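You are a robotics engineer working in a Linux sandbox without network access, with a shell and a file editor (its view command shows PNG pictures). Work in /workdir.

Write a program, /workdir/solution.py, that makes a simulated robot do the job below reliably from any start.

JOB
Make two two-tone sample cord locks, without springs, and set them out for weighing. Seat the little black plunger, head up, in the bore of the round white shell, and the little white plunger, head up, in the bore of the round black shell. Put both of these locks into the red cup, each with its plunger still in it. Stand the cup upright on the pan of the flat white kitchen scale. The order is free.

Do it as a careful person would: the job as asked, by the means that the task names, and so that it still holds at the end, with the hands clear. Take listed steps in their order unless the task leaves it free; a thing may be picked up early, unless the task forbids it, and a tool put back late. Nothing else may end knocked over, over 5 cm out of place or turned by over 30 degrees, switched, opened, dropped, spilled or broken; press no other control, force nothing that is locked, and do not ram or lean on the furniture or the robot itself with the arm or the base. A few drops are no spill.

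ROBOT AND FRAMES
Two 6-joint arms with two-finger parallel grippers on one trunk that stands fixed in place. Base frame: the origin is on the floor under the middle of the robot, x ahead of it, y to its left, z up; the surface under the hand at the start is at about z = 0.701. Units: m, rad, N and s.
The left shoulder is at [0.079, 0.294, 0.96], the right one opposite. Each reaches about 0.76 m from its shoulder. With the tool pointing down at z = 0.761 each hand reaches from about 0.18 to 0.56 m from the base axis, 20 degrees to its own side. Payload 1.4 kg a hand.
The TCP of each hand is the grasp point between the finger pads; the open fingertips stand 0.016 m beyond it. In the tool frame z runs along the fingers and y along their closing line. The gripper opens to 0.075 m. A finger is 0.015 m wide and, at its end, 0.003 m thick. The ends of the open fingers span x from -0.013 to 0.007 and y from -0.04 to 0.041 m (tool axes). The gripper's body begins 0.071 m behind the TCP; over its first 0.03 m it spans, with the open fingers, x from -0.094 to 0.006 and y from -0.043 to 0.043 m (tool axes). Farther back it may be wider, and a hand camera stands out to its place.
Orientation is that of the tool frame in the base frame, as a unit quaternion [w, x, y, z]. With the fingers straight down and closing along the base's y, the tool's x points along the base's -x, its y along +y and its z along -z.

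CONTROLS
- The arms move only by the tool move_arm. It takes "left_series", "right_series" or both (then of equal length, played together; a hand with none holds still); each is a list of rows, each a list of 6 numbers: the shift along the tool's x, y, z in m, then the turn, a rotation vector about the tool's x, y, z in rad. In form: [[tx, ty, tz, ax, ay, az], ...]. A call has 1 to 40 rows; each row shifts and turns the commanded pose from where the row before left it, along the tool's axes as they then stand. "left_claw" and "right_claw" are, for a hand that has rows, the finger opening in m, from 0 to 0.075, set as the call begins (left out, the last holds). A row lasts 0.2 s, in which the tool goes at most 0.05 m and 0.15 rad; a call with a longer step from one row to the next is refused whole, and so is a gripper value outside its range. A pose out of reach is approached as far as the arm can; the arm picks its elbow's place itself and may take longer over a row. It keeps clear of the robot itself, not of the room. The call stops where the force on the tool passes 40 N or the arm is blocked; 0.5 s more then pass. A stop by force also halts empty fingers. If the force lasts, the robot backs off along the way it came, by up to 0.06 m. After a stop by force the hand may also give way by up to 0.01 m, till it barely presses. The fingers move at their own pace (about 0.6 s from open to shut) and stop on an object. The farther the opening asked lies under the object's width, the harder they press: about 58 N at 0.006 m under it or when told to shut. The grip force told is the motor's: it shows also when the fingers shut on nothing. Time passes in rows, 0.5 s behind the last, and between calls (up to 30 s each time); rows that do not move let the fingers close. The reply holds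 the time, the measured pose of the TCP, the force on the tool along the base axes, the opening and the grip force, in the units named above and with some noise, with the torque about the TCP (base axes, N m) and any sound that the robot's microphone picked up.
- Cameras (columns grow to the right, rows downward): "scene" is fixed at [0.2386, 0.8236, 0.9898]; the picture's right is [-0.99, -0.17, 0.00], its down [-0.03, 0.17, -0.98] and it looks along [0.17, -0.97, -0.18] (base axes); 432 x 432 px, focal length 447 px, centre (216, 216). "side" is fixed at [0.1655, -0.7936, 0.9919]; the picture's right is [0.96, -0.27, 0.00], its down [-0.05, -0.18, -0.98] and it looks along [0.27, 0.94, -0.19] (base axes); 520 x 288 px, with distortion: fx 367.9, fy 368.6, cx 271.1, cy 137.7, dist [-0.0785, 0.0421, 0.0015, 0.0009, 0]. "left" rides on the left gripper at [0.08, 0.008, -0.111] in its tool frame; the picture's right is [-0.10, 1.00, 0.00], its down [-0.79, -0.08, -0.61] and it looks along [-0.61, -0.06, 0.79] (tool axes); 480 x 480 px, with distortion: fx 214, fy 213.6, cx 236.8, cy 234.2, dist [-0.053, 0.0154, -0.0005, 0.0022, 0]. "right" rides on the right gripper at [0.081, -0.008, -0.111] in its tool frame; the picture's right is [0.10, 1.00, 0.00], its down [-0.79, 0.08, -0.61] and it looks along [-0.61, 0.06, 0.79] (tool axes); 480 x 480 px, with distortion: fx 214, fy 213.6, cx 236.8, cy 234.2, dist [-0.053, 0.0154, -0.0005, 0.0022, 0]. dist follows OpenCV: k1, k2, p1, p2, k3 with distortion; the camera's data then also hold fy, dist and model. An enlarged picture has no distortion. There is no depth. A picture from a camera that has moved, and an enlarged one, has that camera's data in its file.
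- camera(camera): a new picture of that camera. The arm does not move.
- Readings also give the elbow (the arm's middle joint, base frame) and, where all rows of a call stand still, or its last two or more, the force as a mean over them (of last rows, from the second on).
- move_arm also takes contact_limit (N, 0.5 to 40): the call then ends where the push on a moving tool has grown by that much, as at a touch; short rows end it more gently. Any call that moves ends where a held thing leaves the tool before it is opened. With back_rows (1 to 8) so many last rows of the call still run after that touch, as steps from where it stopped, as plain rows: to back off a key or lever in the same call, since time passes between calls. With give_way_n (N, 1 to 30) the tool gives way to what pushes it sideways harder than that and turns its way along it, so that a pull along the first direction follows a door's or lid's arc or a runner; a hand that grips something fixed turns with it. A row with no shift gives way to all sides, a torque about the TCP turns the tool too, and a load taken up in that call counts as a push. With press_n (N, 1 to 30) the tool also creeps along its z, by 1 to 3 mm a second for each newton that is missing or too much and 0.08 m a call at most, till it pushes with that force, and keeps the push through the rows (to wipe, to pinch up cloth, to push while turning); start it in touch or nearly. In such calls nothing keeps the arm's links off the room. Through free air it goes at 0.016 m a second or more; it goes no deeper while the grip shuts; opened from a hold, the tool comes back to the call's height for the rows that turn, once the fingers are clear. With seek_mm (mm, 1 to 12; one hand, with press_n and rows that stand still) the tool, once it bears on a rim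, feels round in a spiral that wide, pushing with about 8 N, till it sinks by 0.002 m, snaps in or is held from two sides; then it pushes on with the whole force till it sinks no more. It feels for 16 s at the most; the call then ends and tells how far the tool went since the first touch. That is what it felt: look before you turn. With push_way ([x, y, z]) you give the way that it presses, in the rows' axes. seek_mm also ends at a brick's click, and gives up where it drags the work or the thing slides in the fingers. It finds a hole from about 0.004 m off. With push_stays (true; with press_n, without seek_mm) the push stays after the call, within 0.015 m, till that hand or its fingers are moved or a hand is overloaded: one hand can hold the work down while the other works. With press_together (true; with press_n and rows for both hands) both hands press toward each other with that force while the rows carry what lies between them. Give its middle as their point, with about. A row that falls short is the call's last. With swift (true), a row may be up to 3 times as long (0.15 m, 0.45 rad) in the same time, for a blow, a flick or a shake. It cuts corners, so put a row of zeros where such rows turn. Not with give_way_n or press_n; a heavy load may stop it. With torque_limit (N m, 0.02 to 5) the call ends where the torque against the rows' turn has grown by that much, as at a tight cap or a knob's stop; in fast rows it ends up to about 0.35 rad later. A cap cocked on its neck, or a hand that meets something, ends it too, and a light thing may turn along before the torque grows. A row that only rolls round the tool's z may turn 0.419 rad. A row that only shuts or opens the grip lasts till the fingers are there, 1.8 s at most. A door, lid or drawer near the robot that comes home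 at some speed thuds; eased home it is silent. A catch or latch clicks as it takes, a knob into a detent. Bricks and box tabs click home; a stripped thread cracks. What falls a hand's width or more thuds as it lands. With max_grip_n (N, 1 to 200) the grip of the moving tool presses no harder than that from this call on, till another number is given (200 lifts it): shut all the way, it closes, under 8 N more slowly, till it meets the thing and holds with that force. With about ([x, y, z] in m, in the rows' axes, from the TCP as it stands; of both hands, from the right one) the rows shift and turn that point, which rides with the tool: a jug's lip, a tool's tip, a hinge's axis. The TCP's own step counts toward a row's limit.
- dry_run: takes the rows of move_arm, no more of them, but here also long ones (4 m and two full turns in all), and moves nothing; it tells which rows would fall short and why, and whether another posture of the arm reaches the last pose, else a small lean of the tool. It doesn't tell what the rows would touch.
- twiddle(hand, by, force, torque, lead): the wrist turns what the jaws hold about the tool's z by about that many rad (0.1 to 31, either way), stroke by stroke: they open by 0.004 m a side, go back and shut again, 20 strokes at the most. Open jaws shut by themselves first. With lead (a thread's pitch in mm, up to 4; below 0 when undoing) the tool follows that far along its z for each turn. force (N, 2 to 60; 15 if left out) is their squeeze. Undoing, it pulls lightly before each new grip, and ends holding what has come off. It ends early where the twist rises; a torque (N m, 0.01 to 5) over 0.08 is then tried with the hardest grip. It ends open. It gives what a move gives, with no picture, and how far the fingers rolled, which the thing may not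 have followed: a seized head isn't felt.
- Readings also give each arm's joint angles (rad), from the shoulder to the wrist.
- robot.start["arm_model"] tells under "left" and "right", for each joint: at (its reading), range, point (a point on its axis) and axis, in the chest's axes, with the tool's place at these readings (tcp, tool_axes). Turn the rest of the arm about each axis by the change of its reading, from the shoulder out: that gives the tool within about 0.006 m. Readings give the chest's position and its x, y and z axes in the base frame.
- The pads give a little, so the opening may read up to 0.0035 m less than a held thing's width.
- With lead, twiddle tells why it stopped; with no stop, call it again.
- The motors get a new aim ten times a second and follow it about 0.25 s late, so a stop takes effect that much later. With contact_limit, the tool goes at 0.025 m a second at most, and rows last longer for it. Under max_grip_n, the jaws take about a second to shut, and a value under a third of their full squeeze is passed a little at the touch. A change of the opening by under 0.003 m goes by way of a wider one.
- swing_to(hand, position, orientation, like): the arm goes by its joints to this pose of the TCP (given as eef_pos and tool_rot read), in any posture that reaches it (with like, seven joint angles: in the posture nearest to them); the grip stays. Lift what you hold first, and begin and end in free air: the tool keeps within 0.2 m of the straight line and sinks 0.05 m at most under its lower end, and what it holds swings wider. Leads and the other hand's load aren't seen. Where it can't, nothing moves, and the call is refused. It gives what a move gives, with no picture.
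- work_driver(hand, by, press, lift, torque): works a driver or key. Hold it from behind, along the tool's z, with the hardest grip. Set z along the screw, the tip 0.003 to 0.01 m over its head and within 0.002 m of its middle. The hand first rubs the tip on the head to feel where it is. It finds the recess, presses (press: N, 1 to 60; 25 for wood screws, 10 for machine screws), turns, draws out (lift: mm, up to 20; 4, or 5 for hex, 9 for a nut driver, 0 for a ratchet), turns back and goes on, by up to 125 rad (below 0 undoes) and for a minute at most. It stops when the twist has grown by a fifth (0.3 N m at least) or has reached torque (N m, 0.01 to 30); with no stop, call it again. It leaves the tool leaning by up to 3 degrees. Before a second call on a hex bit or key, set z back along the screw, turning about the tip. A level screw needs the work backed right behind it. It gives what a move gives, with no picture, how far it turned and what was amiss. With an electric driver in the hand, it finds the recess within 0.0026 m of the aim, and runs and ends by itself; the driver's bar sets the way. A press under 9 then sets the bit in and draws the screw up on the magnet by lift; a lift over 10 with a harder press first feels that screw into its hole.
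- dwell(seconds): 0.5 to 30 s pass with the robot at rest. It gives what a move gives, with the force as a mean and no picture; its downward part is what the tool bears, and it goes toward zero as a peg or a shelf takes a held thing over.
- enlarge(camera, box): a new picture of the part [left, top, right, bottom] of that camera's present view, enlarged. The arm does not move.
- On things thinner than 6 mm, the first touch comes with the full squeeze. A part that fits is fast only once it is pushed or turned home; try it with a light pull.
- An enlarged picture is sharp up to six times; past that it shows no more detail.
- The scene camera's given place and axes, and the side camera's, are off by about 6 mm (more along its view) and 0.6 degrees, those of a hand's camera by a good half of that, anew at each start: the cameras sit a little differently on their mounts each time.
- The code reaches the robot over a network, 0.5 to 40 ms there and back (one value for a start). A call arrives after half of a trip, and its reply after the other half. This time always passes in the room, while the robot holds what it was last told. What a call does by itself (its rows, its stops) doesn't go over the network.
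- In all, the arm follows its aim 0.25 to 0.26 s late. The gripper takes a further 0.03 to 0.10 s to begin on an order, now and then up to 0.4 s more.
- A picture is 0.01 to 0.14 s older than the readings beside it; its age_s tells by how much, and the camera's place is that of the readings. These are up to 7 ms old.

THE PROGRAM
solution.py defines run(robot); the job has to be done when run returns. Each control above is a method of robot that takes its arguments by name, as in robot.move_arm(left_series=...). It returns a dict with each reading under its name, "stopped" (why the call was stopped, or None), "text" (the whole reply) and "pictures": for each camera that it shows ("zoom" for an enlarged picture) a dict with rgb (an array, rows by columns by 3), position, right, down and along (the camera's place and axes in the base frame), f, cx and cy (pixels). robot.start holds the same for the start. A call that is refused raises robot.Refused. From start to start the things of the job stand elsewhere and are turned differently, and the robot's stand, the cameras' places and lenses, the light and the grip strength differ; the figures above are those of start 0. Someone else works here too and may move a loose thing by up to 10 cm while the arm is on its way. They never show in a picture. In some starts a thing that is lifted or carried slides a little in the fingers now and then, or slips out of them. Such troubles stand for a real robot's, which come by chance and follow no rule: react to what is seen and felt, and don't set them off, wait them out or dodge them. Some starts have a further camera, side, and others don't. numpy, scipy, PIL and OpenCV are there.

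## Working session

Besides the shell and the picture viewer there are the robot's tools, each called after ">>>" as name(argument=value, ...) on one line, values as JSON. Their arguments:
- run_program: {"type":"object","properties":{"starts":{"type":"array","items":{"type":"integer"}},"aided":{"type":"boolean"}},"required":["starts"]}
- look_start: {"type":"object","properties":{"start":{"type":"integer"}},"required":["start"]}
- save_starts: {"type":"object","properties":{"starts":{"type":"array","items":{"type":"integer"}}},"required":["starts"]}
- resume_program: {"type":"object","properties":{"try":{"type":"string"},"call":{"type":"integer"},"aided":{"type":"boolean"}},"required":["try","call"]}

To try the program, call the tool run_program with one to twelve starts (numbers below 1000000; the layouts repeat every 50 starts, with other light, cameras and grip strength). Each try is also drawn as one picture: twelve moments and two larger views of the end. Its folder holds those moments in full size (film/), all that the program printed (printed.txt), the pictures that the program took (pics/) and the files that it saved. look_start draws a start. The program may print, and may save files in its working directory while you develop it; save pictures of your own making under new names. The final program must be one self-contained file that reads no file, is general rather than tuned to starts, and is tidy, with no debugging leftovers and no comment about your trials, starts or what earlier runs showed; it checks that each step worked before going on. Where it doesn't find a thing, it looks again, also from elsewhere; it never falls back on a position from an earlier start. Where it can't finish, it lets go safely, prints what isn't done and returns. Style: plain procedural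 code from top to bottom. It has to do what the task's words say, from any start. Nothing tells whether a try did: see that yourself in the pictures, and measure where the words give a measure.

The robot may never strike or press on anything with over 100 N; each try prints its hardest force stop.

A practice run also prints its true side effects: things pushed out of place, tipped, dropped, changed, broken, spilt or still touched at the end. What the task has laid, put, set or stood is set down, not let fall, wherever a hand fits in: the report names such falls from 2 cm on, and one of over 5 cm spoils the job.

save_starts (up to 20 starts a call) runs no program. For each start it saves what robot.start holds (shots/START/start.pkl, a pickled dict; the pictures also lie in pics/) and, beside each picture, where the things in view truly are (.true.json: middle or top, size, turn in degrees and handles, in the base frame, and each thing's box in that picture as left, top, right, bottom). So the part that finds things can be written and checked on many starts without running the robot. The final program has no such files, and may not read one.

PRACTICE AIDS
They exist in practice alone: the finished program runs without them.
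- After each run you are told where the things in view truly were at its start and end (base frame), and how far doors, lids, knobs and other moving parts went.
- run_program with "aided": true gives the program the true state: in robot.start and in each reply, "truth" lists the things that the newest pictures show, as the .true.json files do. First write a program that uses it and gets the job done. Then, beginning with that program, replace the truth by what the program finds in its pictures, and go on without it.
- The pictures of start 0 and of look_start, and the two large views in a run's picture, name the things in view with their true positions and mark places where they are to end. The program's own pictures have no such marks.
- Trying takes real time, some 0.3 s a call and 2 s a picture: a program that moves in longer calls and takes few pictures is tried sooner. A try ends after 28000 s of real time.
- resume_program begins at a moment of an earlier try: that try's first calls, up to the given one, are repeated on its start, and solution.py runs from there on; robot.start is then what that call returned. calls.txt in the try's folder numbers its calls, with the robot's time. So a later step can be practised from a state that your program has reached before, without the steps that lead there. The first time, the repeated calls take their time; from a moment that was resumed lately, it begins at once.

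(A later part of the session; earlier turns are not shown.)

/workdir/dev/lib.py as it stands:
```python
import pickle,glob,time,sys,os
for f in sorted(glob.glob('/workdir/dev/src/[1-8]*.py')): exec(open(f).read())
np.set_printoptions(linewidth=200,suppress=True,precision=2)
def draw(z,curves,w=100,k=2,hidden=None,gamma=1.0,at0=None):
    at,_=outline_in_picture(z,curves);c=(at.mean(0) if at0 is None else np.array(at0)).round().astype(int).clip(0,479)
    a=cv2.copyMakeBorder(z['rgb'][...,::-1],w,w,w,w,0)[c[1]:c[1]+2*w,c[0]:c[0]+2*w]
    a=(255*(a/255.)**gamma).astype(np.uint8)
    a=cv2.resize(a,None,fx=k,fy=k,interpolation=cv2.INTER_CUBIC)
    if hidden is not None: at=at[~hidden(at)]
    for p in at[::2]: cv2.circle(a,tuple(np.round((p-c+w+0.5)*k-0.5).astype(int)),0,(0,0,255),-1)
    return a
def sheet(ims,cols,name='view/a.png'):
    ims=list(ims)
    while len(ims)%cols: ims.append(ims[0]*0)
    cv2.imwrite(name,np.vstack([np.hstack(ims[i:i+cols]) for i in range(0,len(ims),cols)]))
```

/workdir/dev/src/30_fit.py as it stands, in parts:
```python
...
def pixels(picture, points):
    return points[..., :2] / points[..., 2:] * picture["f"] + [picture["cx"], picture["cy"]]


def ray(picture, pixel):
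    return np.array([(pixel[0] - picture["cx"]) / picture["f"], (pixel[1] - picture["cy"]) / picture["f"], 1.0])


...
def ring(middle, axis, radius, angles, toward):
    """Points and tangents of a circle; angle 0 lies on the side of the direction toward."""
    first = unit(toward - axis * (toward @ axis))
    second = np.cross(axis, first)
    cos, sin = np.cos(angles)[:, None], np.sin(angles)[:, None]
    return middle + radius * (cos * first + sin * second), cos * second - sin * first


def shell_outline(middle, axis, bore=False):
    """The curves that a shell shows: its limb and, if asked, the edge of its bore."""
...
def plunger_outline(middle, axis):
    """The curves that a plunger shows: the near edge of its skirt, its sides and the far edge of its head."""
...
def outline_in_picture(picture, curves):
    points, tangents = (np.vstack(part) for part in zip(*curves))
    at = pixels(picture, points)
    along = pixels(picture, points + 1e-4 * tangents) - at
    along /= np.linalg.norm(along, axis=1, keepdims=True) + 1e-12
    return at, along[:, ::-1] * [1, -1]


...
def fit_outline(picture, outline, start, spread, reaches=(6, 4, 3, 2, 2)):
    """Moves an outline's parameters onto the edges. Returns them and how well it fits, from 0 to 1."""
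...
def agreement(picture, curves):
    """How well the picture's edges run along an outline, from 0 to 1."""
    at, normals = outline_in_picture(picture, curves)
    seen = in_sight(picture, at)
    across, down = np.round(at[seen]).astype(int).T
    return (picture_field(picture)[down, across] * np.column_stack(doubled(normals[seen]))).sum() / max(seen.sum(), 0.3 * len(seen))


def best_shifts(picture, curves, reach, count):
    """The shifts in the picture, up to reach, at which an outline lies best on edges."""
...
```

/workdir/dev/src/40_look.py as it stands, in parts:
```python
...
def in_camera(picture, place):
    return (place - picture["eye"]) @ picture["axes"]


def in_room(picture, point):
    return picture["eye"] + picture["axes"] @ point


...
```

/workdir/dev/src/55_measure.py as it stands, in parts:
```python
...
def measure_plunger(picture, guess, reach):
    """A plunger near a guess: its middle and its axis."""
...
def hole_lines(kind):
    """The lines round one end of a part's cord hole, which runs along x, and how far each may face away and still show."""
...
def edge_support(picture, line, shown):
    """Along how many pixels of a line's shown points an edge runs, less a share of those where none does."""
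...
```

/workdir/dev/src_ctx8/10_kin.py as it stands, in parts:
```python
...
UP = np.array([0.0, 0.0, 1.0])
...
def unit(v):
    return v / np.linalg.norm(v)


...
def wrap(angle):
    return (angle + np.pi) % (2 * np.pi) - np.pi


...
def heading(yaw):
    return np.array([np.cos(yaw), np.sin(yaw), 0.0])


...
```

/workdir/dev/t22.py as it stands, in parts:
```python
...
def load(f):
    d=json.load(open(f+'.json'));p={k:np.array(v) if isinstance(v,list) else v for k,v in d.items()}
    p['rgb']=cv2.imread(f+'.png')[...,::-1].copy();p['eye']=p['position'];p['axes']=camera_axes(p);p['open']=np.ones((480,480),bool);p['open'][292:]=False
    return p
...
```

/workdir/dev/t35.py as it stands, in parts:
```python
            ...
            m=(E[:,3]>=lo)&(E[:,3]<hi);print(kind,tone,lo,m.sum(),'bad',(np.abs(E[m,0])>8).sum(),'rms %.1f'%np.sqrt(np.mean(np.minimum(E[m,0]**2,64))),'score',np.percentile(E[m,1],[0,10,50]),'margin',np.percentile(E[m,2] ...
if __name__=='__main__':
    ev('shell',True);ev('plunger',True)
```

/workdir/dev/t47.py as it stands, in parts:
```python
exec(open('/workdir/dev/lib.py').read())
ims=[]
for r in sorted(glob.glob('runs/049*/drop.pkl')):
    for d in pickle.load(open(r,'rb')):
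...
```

View /workdir/view/b.png

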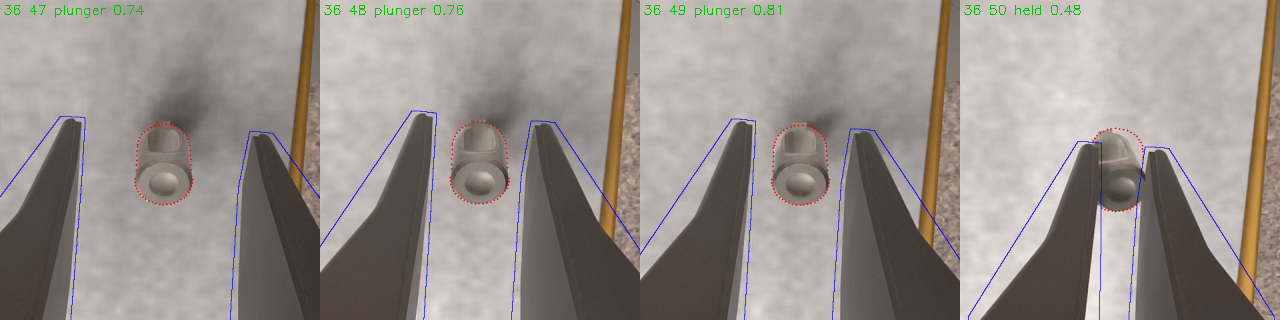

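View /workdir/view/a.png

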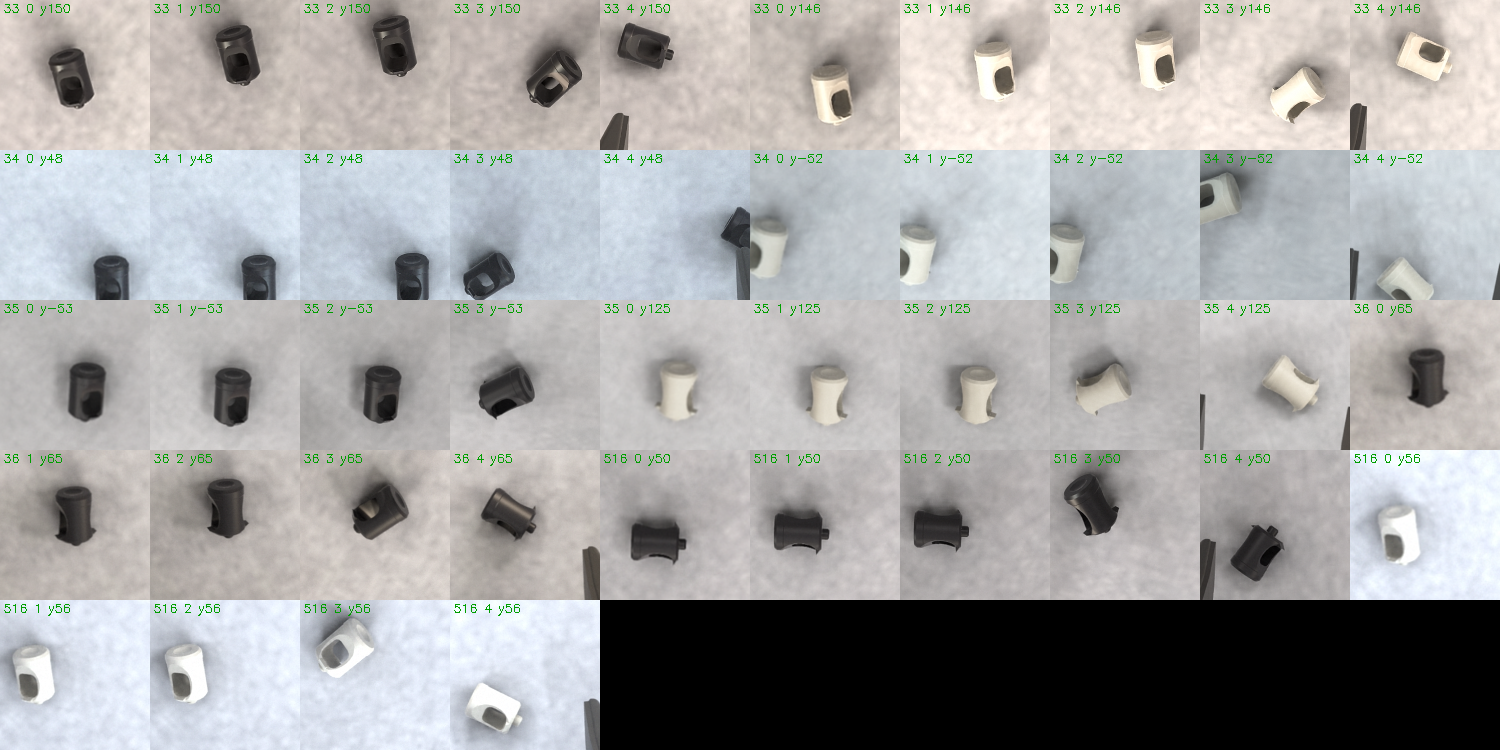

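```bash
cd /workdir; cat > dev/t48.py <<'E'
exec(open('/workdir/dev/lib.py').read())
def trace(*a): pass
def hole_scores(picture, kind, middle, axis, ways):
    limb, scores = shell_outline(middle, axis)[0][0], []
    for way in ways:
        across = unit(np.cross(axis, way))
        frame, score = np.array([np.cross(across, axis), across, axis]), 0.0
        for line, slack in hole_lines(kind):
            outward = line * [1, 1, kind == "shell"]
            score += edge_support(picture, middle + line @ frame, outward @ frame @ unit(middle) < slack * np.linalg.norm(outward, axis=1))
        scores.append(score * middle[2] / picture["f"])
    return np.reshape(scores, (2, -1)).sum(axis=0)

def measure_lying(picture, guess, reach):
    middle=in_camera(picture,guess);along=lambda yaw:heading(yaw)@picture['axes']
    outline=lambda v:plunger_outline(v[:3],along(v[3]))
    starts=[]
    for yaw in np.arange(0,np.pi,np.pi/12):
        shift=best_shifts(picture,outline(np.r_[middle,yaw]),int(reach*picture['f']/middle[2]),1)[0]
        starts.append(np.r_[ray(picture,pixels(picture,middle)+shift)*middle[2],yaw])
    starts.sort(key=lambda v:-agreement(picture,outline(v)))
    values,share=max((fit_outline(picture,outline,v,[0.01]*3+[0.15]) for v in starts[:3]),key=lambda f:f[1])
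    other=np.r_[values[:3]+0.0015*along(values[3]),values[3]+np.pi]
    ends=[]
    for v in (values,other):
        ways=ring(np.zeros(3),along(v[3]),1.0,np.radians(np.arange(0,360,6)),UP@picture['axes'])[0]
        ends.append(hole_scores(picture,'plunger',v[:3],along(v[3]),ways).max())
    v=(values,other)[int(ends[1]>ends[0])]
    return v,share,ends,outline(v)
if __name__=='__main__':
  ims=[]
  for r in sorted(glob.glob('runs/049*/drop.pkl')):
    o=''
    for d in pickle.load(open(r,'rb')):
        p=d['picture'];g=np.array(d['truth']['centre'])
        if '34' in r: 
            w,_,_,_=measure_lying(p,g,0.028);g=np.r_[in_room(p,w[:3])[:2],g[2]]
        t=time.time();v,share,ends,cur=measure_lying(p,g,0.014);t=time.time()-t
        u=measure_plunger(p,g,0.014)
        o+=('\n' if d['k']==0 else '')+'%.2f/%.2f y%d m%.1f z%d | '%(share,u['share'] if u else 0,np.degrees(wrap(v[3])),1000*abs(ends[0]-ends[1]),1000*in_room(p,v[:3])[2])
        im=draw(p,cur,w=90,k=1);at=pixels(p,v[:3]);h=pixels(p,v[:3]+0.009*heading(v[3])@p['axes'])-outline_in_picture(p,cur)[0].mean(0)+90
        cv2.circle(im,tuple(int(x) for x in h),4,(0,255,0),-1);ims.append(cv2.resize(im,(140,140)))
    print(r[9:-9],o)
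  print(t);sheet(ims,10)
E
python3 dev/t48.py
```

```text
start33 
0.83/0.66 y52 m1.0 z708 | 0.77/0.00 y-127 m2.0 z703 | 0.69/0.00 y-127 m1.6 z701 | 0.69/0.00 y-125 m1.9 z706 | 0.49/0.00 y-36 m2.2 z711 | 
0.65/0.64 y57 m3.7 z705 | 0.64/0.00 y56 m2.5 z702 | 0.69/0.00 y56 m1.2 z701 | 0.67/0.00 y-119 m1.7 z709 | 0.67/0.00 y-123 m0.5 z700 | 
start34 
0.82/0.74 y-46 m1.0 z709 | 0.77/0.65 y134 m0.5 z704 | 0.73/0.67 y134 m1.2 z703 | 0.73/0.00 y-41 m0.3 z704 | 0.63/0.00 y-136 m3.4 z710 | 
0.65/0.69 y-143 m0.0 z713 | 0.67/0.00 y-145 m0.8 z714 | 0.69/0.00 y-145 m1.3 z713 | 0.58/0.00 y40 m1.0 z696 | 0.56/0.00 y-143 m1.8 z704 | 
start35 
0.80/0.71 y38 m1.3 z711 | 0.72/0.61 y-142 m0.8 z708 | 0.67/0.00 y-141 m0.8 z707 | 0.60/0.00 y-141 m0.1 z714 | 
0.64/0.67 y-140 m3.3 z713 | 0.62/0.00 y-142 m3.9 z710 | 0.57/0.00 y-142 m4.0 z709 | 0.56/0.00 y-138 m5.4 z709 | 0.52/0.00 y29 m0.0 z712 | 
start36 
0.70/0.68 y156 m1.2 z721 | 0.64/0.00 y156 m3.4 z710 | 0.57/0.00 y156 m3.9 z707 | 0.66/0.00 y155 m0.2 z706 | 0.36/0.00 y-115 m1.1 z699 | 
start516 
0.60/0.00 y-41 m0.6 z741 | 0.59/0.00 y-39 m1.8 z724 | 0.50/0.00 y-31 m2.0 z713 | 0.59/0.00 y-46 m0.2 z708 | 0.45/0.00 y-37 m0.0 z713 | 
0.76/0.00 y144 m0.1 z705 | 0.73/0.00 y144 m0.6 z705 | 0.67/0.00 y140 m0.3 z707 | 0.51/0.00 y146 m2.0 z699 | 0.38/0.00 y-42 m2.9 z709 | 
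0.1699674129486084
```

View /workdir/view/a.png

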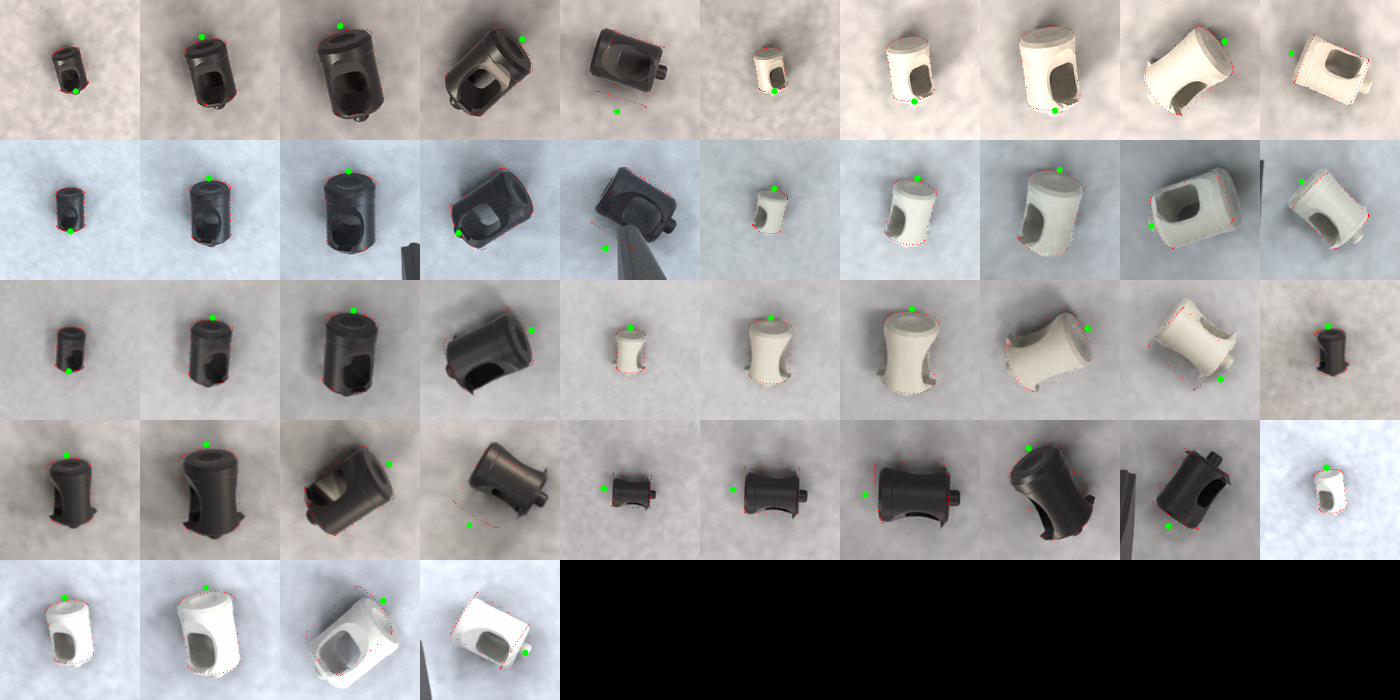

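```bash
cd /workdir; ls dev dev/src; wc -l dev/src/*
```

```text
dev:
an1.py
an2.py
an3.py
chk.py
ed.py
exp_0.py
exp_a.py
exp_b.py
exp_base.py
exp_c.py
exp_d.py
exp_data.py
exp_dry.py
exp_e.py
exp_f.py
exp_g.py
exp_ins.py
exp_prof.py
exp_s.py
exp_side.py
exp_sv.py
exp_t.py
exp_tips.py
keep.pkl
kin.py
last_full.py
lay.py
layouts.pkl
lg.sh
lib.py
mk.sh
mont.py
none.py
one.py
prof.py
sheet.py
src
src_ctx6
src_ctx7
src_ctx8
src_old
src_v1
summ.py
t10.py
t11.py
t12.py
t13.py
t14.py
t15.py
t16.py
t17.py
t18.py
t19.py
t2.py
t20.py
t21.py
t22.py
t23.py
t24.py
t25.py
t26.py
t27.py
t28.py
t29.py
t3.py
t30.py
t31.py
t32.py
t33.py
t34.py
t35.py
t36.py
t37.py
t38.py
t39.py
t4.py
t40.py
t41.py
t42.py
t43.py
t44.py
t45.py
t46.py
t47.py
t48.py
t5.py
t6.py
t7.py
t8.py
t9.py
tfit.py
tr.py
tv.py
views.pkl
yaw.pkl

dev/src:
10_kin.py
15_dbg.py
20_move.py
30_fit.py
40_look.py
50_scene.py
55_measure.py
60_plan.py
65_search.py
70_parts.py
75_cup.py
80_run.py
  123 dev/src/10_kin.py
   29 dev/src/15_dbg.py
  150 dev/src/20_move.py
  187 dev/src/30_fit.py
  112 dev/src/40_look.py
  167 dev/src/50_scene.py
  183 dev/src/55_measure.py
  149 dev/src/60_plan.py
  160 dev/src/65_search.py
  369 dev/src/70_parts.py
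  230 dev/src/75_cup.py
   97 dev/src/80_run.py
 1956 total
```

```bash
cd /workdir; cat dev/src/10_kin.py dev/src/15_dbg.py dev/src/20_move.py
```

```text
import cv2
import numpy as np
from scipy import ndimage
from scipy.optimize import least_squares
from scipy.spatial.transform import Rotation

HANDS = ("left", "right")
JOINTS = [0, 1, 3, 4, 5, 6]  # the six joints that move, among the seven that are read
STIFFNESS = np.array([80.0, 80.0, 80.0, 10.0, 10.0, 10.0])  # of the joints' motors, N m / rad
UP = np.array([0.0, 0.0, 1.0])
TIP = 0.016  # the fingertips' place along the tool's z

OTHER = {"black": "white", "white": "black"}
PARTS = [(kind, tone) for kind in ("shell", "plunger") for tone in OTHER]

TABLE = 0.701
CUP, CUP_HEIGHT = 0.0405, 0.065  # radius and height of the rim
BOWL, BOWL_HEIGHT = 0.1, 0.065
BOX_HEIGHT = 0.078
SCALE_LENGTH, SCALE_WIDTH, SCALE_HEIGHT = 0.22, 0.17, 0.018
BUTTON = np.array([-0.085, -0.057])  # the tare button, ahead of and left of the scale's middle


# ---------------------------------------------------------------- geometry

def unit(v):
    return v / np.linalg.norm(v)


def turn(rotvec):
    return cv2.Rodrigues(np.asarray(rotvec, float))[0]


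def turn_vector(matrix):
    return Rotation.from_matrix(matrix).as_rotvec()


def wrap(angle):
    return (angle + np.pi) % (2 * np.pi) - np.pi


def half_wrap(angle):
    """The least turn between two lines."""
    return wrap(2 * angle) / 2


def heading(yaw):
    return np.array([np.cos(yaw), np.sin(yaw), 0.0])


def tool_axes(yaw, tilt=0.0, roll=0.0):
    """Fingers down, camera looking toward yaw; tilt leans the fingers that way, roll sideways."""
    return turn([0, 0, yaw]) @ turn([roll, 0, 0]) @ turn([0, -tilt, 0]) @ np.diag([-1.0, 1.0, -1.0])


# ---------------------------------------------------------------- kinematics

def make_arm(start, hand):
    model = start["arm_model"][hand]
    chest = np.array(start["chest position"])
    axes = np.array(model["axis"])[JOINTS]
    at = np.array(model["at"])[JOINTS]
    return {
        "hand": hand,
        "at": at,
        "range": np.array(model["range"])[JOINTS],
        "points": np.array(model["point"])[JOINTS] + chest,
        "axes": axes / np.linalg.norm(axes, axis=1, keepdims=True),
        "tcp": np.array(model["tcp"]) + chest,
        "tool": Rotation.from_matrix(np.array(model["tool_axes"]).T).as_matrix(),
        "offset": np.zeros(6),  # how far the joints truly stand from where they are read
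        "q": at.copy(),  # the joint angles
        "aim": at.copy(),  # where the motors are believed to aim
        "band": np.array([3.8, 13.5, 5.0, 4.5, 5.0, 4.5]) * 1e-3,  # lag of a sliding joint
        "opening": start[hand + "_opening"],
        "held": None,  # what the hand holds: its name, and its middle and axis in the tool's frame
        "failed": [],  # stances in which something went wrong
        "measured": False,
        "parked": False,
    }


def forward(arm, q):
    """The TCP's place and axes, and the Jacobian, at joint angles q."""
    rot, shift, points, axes = np.eye(3), np.zeros(3), [], []
    for point, axis, angle in zip(arm["points"], arm["axes"], q - arm["at"]):
        points.append(rot @ point + shift)
        axes.append(rot @ axis)
        step = turn(axis * angle)
        shift = shift + rot @ (point - step @ point)
        rot = rot @ step
    place = rot @ arm["tcp"] + shift
    axes = np.array(axes)
    return place, rot @ arm["tool"], np.vstack([np.cross(axes, place - np.array(points)).T, axes.T])


def inverse(arm, place, axes, seed=None, margin=0.03):
    """Joint angles for a pose of the TCP, or None if it is out of reach."""
    if seed is None:
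        away = place - arm["points"][0]
        bearing = np.arctan2(away[1], away[0])
        sign = arm["axes"][0][2]
        twist = wrap(np.arctan2(axes[1, 1], axes[0, 1]) - np.pi / 2 - bearing)
        seed = np.array([sign * bearing, 0.7, 1.6, 0.6, 1.57, -sign * twist])
    q = np.array(seed, float)
    for _ in range(30):
        p, rot, jacobian = forward(arm, q)
        error = np.r_[place - p, cv2.Rodrigues(axes @ rot.T)[0].ravel()]
        if np.abs(error).max() < 2e-5:
            low, high = arm["range"].T + arm["offset"]
            return q if np.all(q > low + margin) and np.all(q < high - margin) and q[2] > 0.55 else None
        step = np.linalg.solve(jacobian.T @ jacobian + 1e-5 * np.eye(6), jacobian.T @ error)
        q += step * min(1.0, 0.4 / np.abs(step).max())
    return None


def read_joints(arm, reply):
    """The joint angles, refined by the finer reading of the TCP."""
    read = np.array(reply[arm["hand"] + "_joint angles"])[JOINTS]
    place, _, jacobian = forward(arm, read)
    system = np.vstack([jacobian[:3] / 1.2e-4, np.eye(6) / 3e-4])
    target = np.r_[(np.array(reply[arm["hand"] + "_eef_pos"]) - place) / 1.2e-4, np.zeros(6)]
    return read + np.linalg.lstsq(system, target, rcond=None)[0] + arm["offset"]
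import pickle, time
np.set_printoptions(linewidth=200,suppress=True,precision=2)
TRACE=[]
def trace(kind,picture,curves):
    at,_=outline_in_picture(picture,curves)
    at=at[in_sight(picture,at)]
    if TRACE and TRACE[-1]['picture']['rgb'] is picture['rgb']: TRACE[-1]['at']=np.vstack([TRACE[-1]['at'],at]);TRACE[-1]['kind']+=' '+kind
    else: TRACE.append(dict(kind=kind,picture={k:v for k,v in picture.items() if k not in("field","channels")},at=at))
def dump():
    pickle.dump(TRACE,open('trace.pkl','wb'))
def log(job,*a):
    print('%5.1f #%d'%(job['reply']['clock'],len(TRACE)-1),*[('%.3f'%x if isinstance(x,float) else x) for x in a],file=open('log.txt','a'))
def truth(job,arm,label=''):
    if 'truth' not in job['robot'].start: return
    T=order(job,'camera',camera=arm['hand'])['truth']
    log(job,'  TRUTH',label,*['%s%s/%s'%(t['name'].split()[-1][:2],np.round(np.array(t['centre'])*1000).astype(int).tolist(),t['tilt']) for t in T if t['name'] in('cord lock plunger','cord lock shell','red cup for rejects')])
JOB=[None];CAP=900
def log_reply(job,reply):
    JOB[0]=job
    if job['reply']['clock']>CAP: raise TimeoutError('CAP')
    if reply.get("stopped") or "out of reach" in reply["text"]: log(job, "  STOP", reply["stopped"], [l[-90:] for l in reply["text"].split("\n") if "reach" in l])
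    h=[l for l in reply['text'].split('\n') if 'heard' in l]
    if h: log(job,'  '+h[0])
def rel(job,arm,yaw):
    if 'truth' not in job['robot'].start: return ''
    T=order(job,'camera',camera=arm['hand'])['truth'];P=held_place(arm) if arm['held'] else stance(arm)[:3]
    f=lambda n:min((t for t in T if t['name']==n),key=lambda t:np.linalg.norm(t['centre']-P),default=dict(centre=[0,0,0],tilt=-1,yaw=0))
    a,b=f('cord lock plunger'),f('cord lock shell');d=1000*(np.array(a['centre'])-b['centre'])@tool_axes(yaw)
    return 'T[%.0f %.0f %.0f] t %d %d d%d'%(*d,a['tilt'],b['tilt'],(a.get('yaw',0)-b.get('yaw',0)+180)%360-180)


# ---------------------------------------------------------------- moving

def pose(arm):
    return forward(arm, arm["q"])[:2]


def stance_of(place, axes):
    """The fingertips' place and the tool's yaw, tilt and roll, as six numbers."""
    yaw, roll, pitch = Rotation.from_matrix(axes @ np.diag([-1.0, 1.0, -1.0])).as_euler("ZXY")
    return np.r_[place + TIP * axes[:, 2], yaw, -pitch, roll]


def stance(arm):
    return stance_of(*pose(arm))


def stance_pose(target):
    axes = tool_axes(*target[3:])
    return target[:3] - TIP * axes[:, 2], axes


def shifted(target, shift):
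    return target + np.r_[shift, 0, 0, 0]


def rows_between(arm, aims):
    """Rows that take the commanded pose through these sets of joint angles."""
    rows, (place, axes, _) = [], forward(arm, aims[0] - arm["offset"])
    for aim in aims[1:]:
        next_place, next_axes, _ = forward(arm, aim - arm["offset"])
        row = np.r_[axes.T @ (next_place - place), turn_vector(axes.T @ next_axes)]
        parts = int(np.ceil(max(np.linalg.norm(row[:3]) / 0.047, np.linalg.norm(row[3:]) / 0.145, 1e-9)))
        for part in range(parts):
            shift = turn(row[3:] * part / parts).T @ row[:3]
            rows.append([float(x) for x in np.r_[shift, row[3:]] / parts])
        place, axes = next_place, next_axes
    return rows


def order(job, control, **arguments):
    """Calls one of the robot's controls, and notes whether a latch was heard to snap."""
    reply = getattr(job["robot"], control)(**arguments)
    job["snapped"] |= any("heard" in line and "snap" in line for line in reply["text"].splitlines())
    log_reply(job, reply)
    return reply


def take_readings(job, arm, reply):
    job["reply"] = reply
    arm.update(q=read_joints(arm, reply), opening=reply[arm["hand"] + "_opening"], parked=False)


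def believed_aim(arm, before, aims):
    """Where the motors really aim after a move through free air, as told by the joints that slid."""
    q, band, expected, way_gone = arm["q"], arm["band"], before, np.zeros(6)
    for aim in aims:
        step = np.clip(expected, aim - band, aim + band) - expected
        expected, way_gone = expected + step, way_gone + np.abs(step)
    unplanned = np.where(np.abs(q - before) > 0.0035, q + np.sign(q - before) * band, np.clip(aims[-1], q - band, q + band))
    return np.where(way_gone > 0.0035, aims[-1] + q - expected, unplanned)


def play(job, arm, aims, claw=None, free=True, **options):
    """Sends the motors through these aims, and tells whether they got there. The claw is set only if it is empty."""
    hand, before = arm["hand"], arm["q"]
    rows = rows_between(arm, [arm["aim"]] + list(aims))
    if claw is not None and not arm["held"]:
        options[hand + "_claw"] = float(claw)
    for first in range(0, len(rows), 40):
        reply = order(job, "move_arm", **{hand + "_series": rows[first:first + 40]}, **options)
        if reply["stopped"]:
            break
    take_readings(job, arm, reply)
    if reply["stopped"] or "out of reach" in reply["text"]:
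        arm["aim"] = arm["q"].copy()
        return False
    arm["aim"] = believed_aim(arm, before, aims) if free else aims[-1]
    return True


def follow(job, arm, path, **options):
    """Takes the joints along a path, leading each by its lag so that it ends where it should."""
    aims, last, lead = [], arm["q"], np.zeros(6)
    for q in path:
        step = q - last
        lead = np.where(np.abs(step) > 0.0012, np.sign(step) * arm["band"], lead)
        aims.append(q + lead)
        last = q
    return play(job, arm, aims, **options)


def glide(arm, targets, stride=0.03):
    """Joint angles along straight ways from stance to stance, or None if out of reach."""
    path, q, last = [], arm["q"], stance(arm)
    for target in targets:
        step = target - last
        count = int(np.ceil(max(np.linalg.norm(step[:3]) / stride, np.linalg.norm(step[3:]) / 0.11, 1e-9)))
        for share in np.arange(1, count + 1) / count:
            q = inverse(arm, *stance_pose(last + share * step), q, 0.0)
            if q is None:
                return None
            path.append(q)
        last = target
    return path


def go(job, arm, *targets, stride=0.03, **options):
    path = glide(arm, targets, stride)
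    return path is not None and follow(job, arm, path, **options)


def sweep(arm, start, end):
    """Joint angles along the straight way in joint space, at half the pace with something in the hand."""
    (p0, r0, _), (p1, r1, _) = forward(arm, start), forward(arm, end)
    count = max(np.linalg.norm(p1 - p0) / 0.035, np.linalg.norm(turn_vector(r0.T @ r1)) / 0.11, np.abs(end - start).max() / 0.15)
    count = int(np.ceil(count * (2 if arm["held"] else 1) + 1e-9))
    return [start + (end - start) * step / count for step in range(1, count + 1)]


def stand_still(job, arm, rows, **options):
    """Rows without a step, for the fingers to move."""
    take_readings(job, arm, order(job, "move_arm", **{arm["hand"] + "_series": [[0.0] * 6] * rows}, **options))


def bear_down(job, arm, up, force):
    """Leans straight down on what the tool touches, which the soft wrist would not do by itself."""
    lean = forward(arm, arm["q"])[2][:3].T @ (-force * up) / STIFFNESS
    lean += np.clip(lean, -arm["band"], arm["band"])
    play(job, arm, [arm["q"] + share * lean for share in (0.2, 0.4, 0.6, 0.8, 1.0, 1.0, 1.0)], free=False)


def let_off(job, arm):
    """Takes the push off what the tool touches."""
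    play(job, arm, [(arm["aim"] + arm["q"]) / 2, arm["q"]], free=False)


def open_fingers(job, arm, opening):
    stand_still(job, arm, 4, **{arm["hand"] + "_claw": opening})
    arm["held"] = None


def shut_fingers(job, arm, force):
    """Shuts the fingers until they press, and tells how far apart they stay."""
    for _ in range(3):
        stand_still(job, arm, 6, max_grip_n=force, **{arm["hand"] + "_claw": 0.0})
        if job["reply"][arm["hand"] + "_grip_force"] > 0.6 * force:
            break
    return arm["opening"]
```

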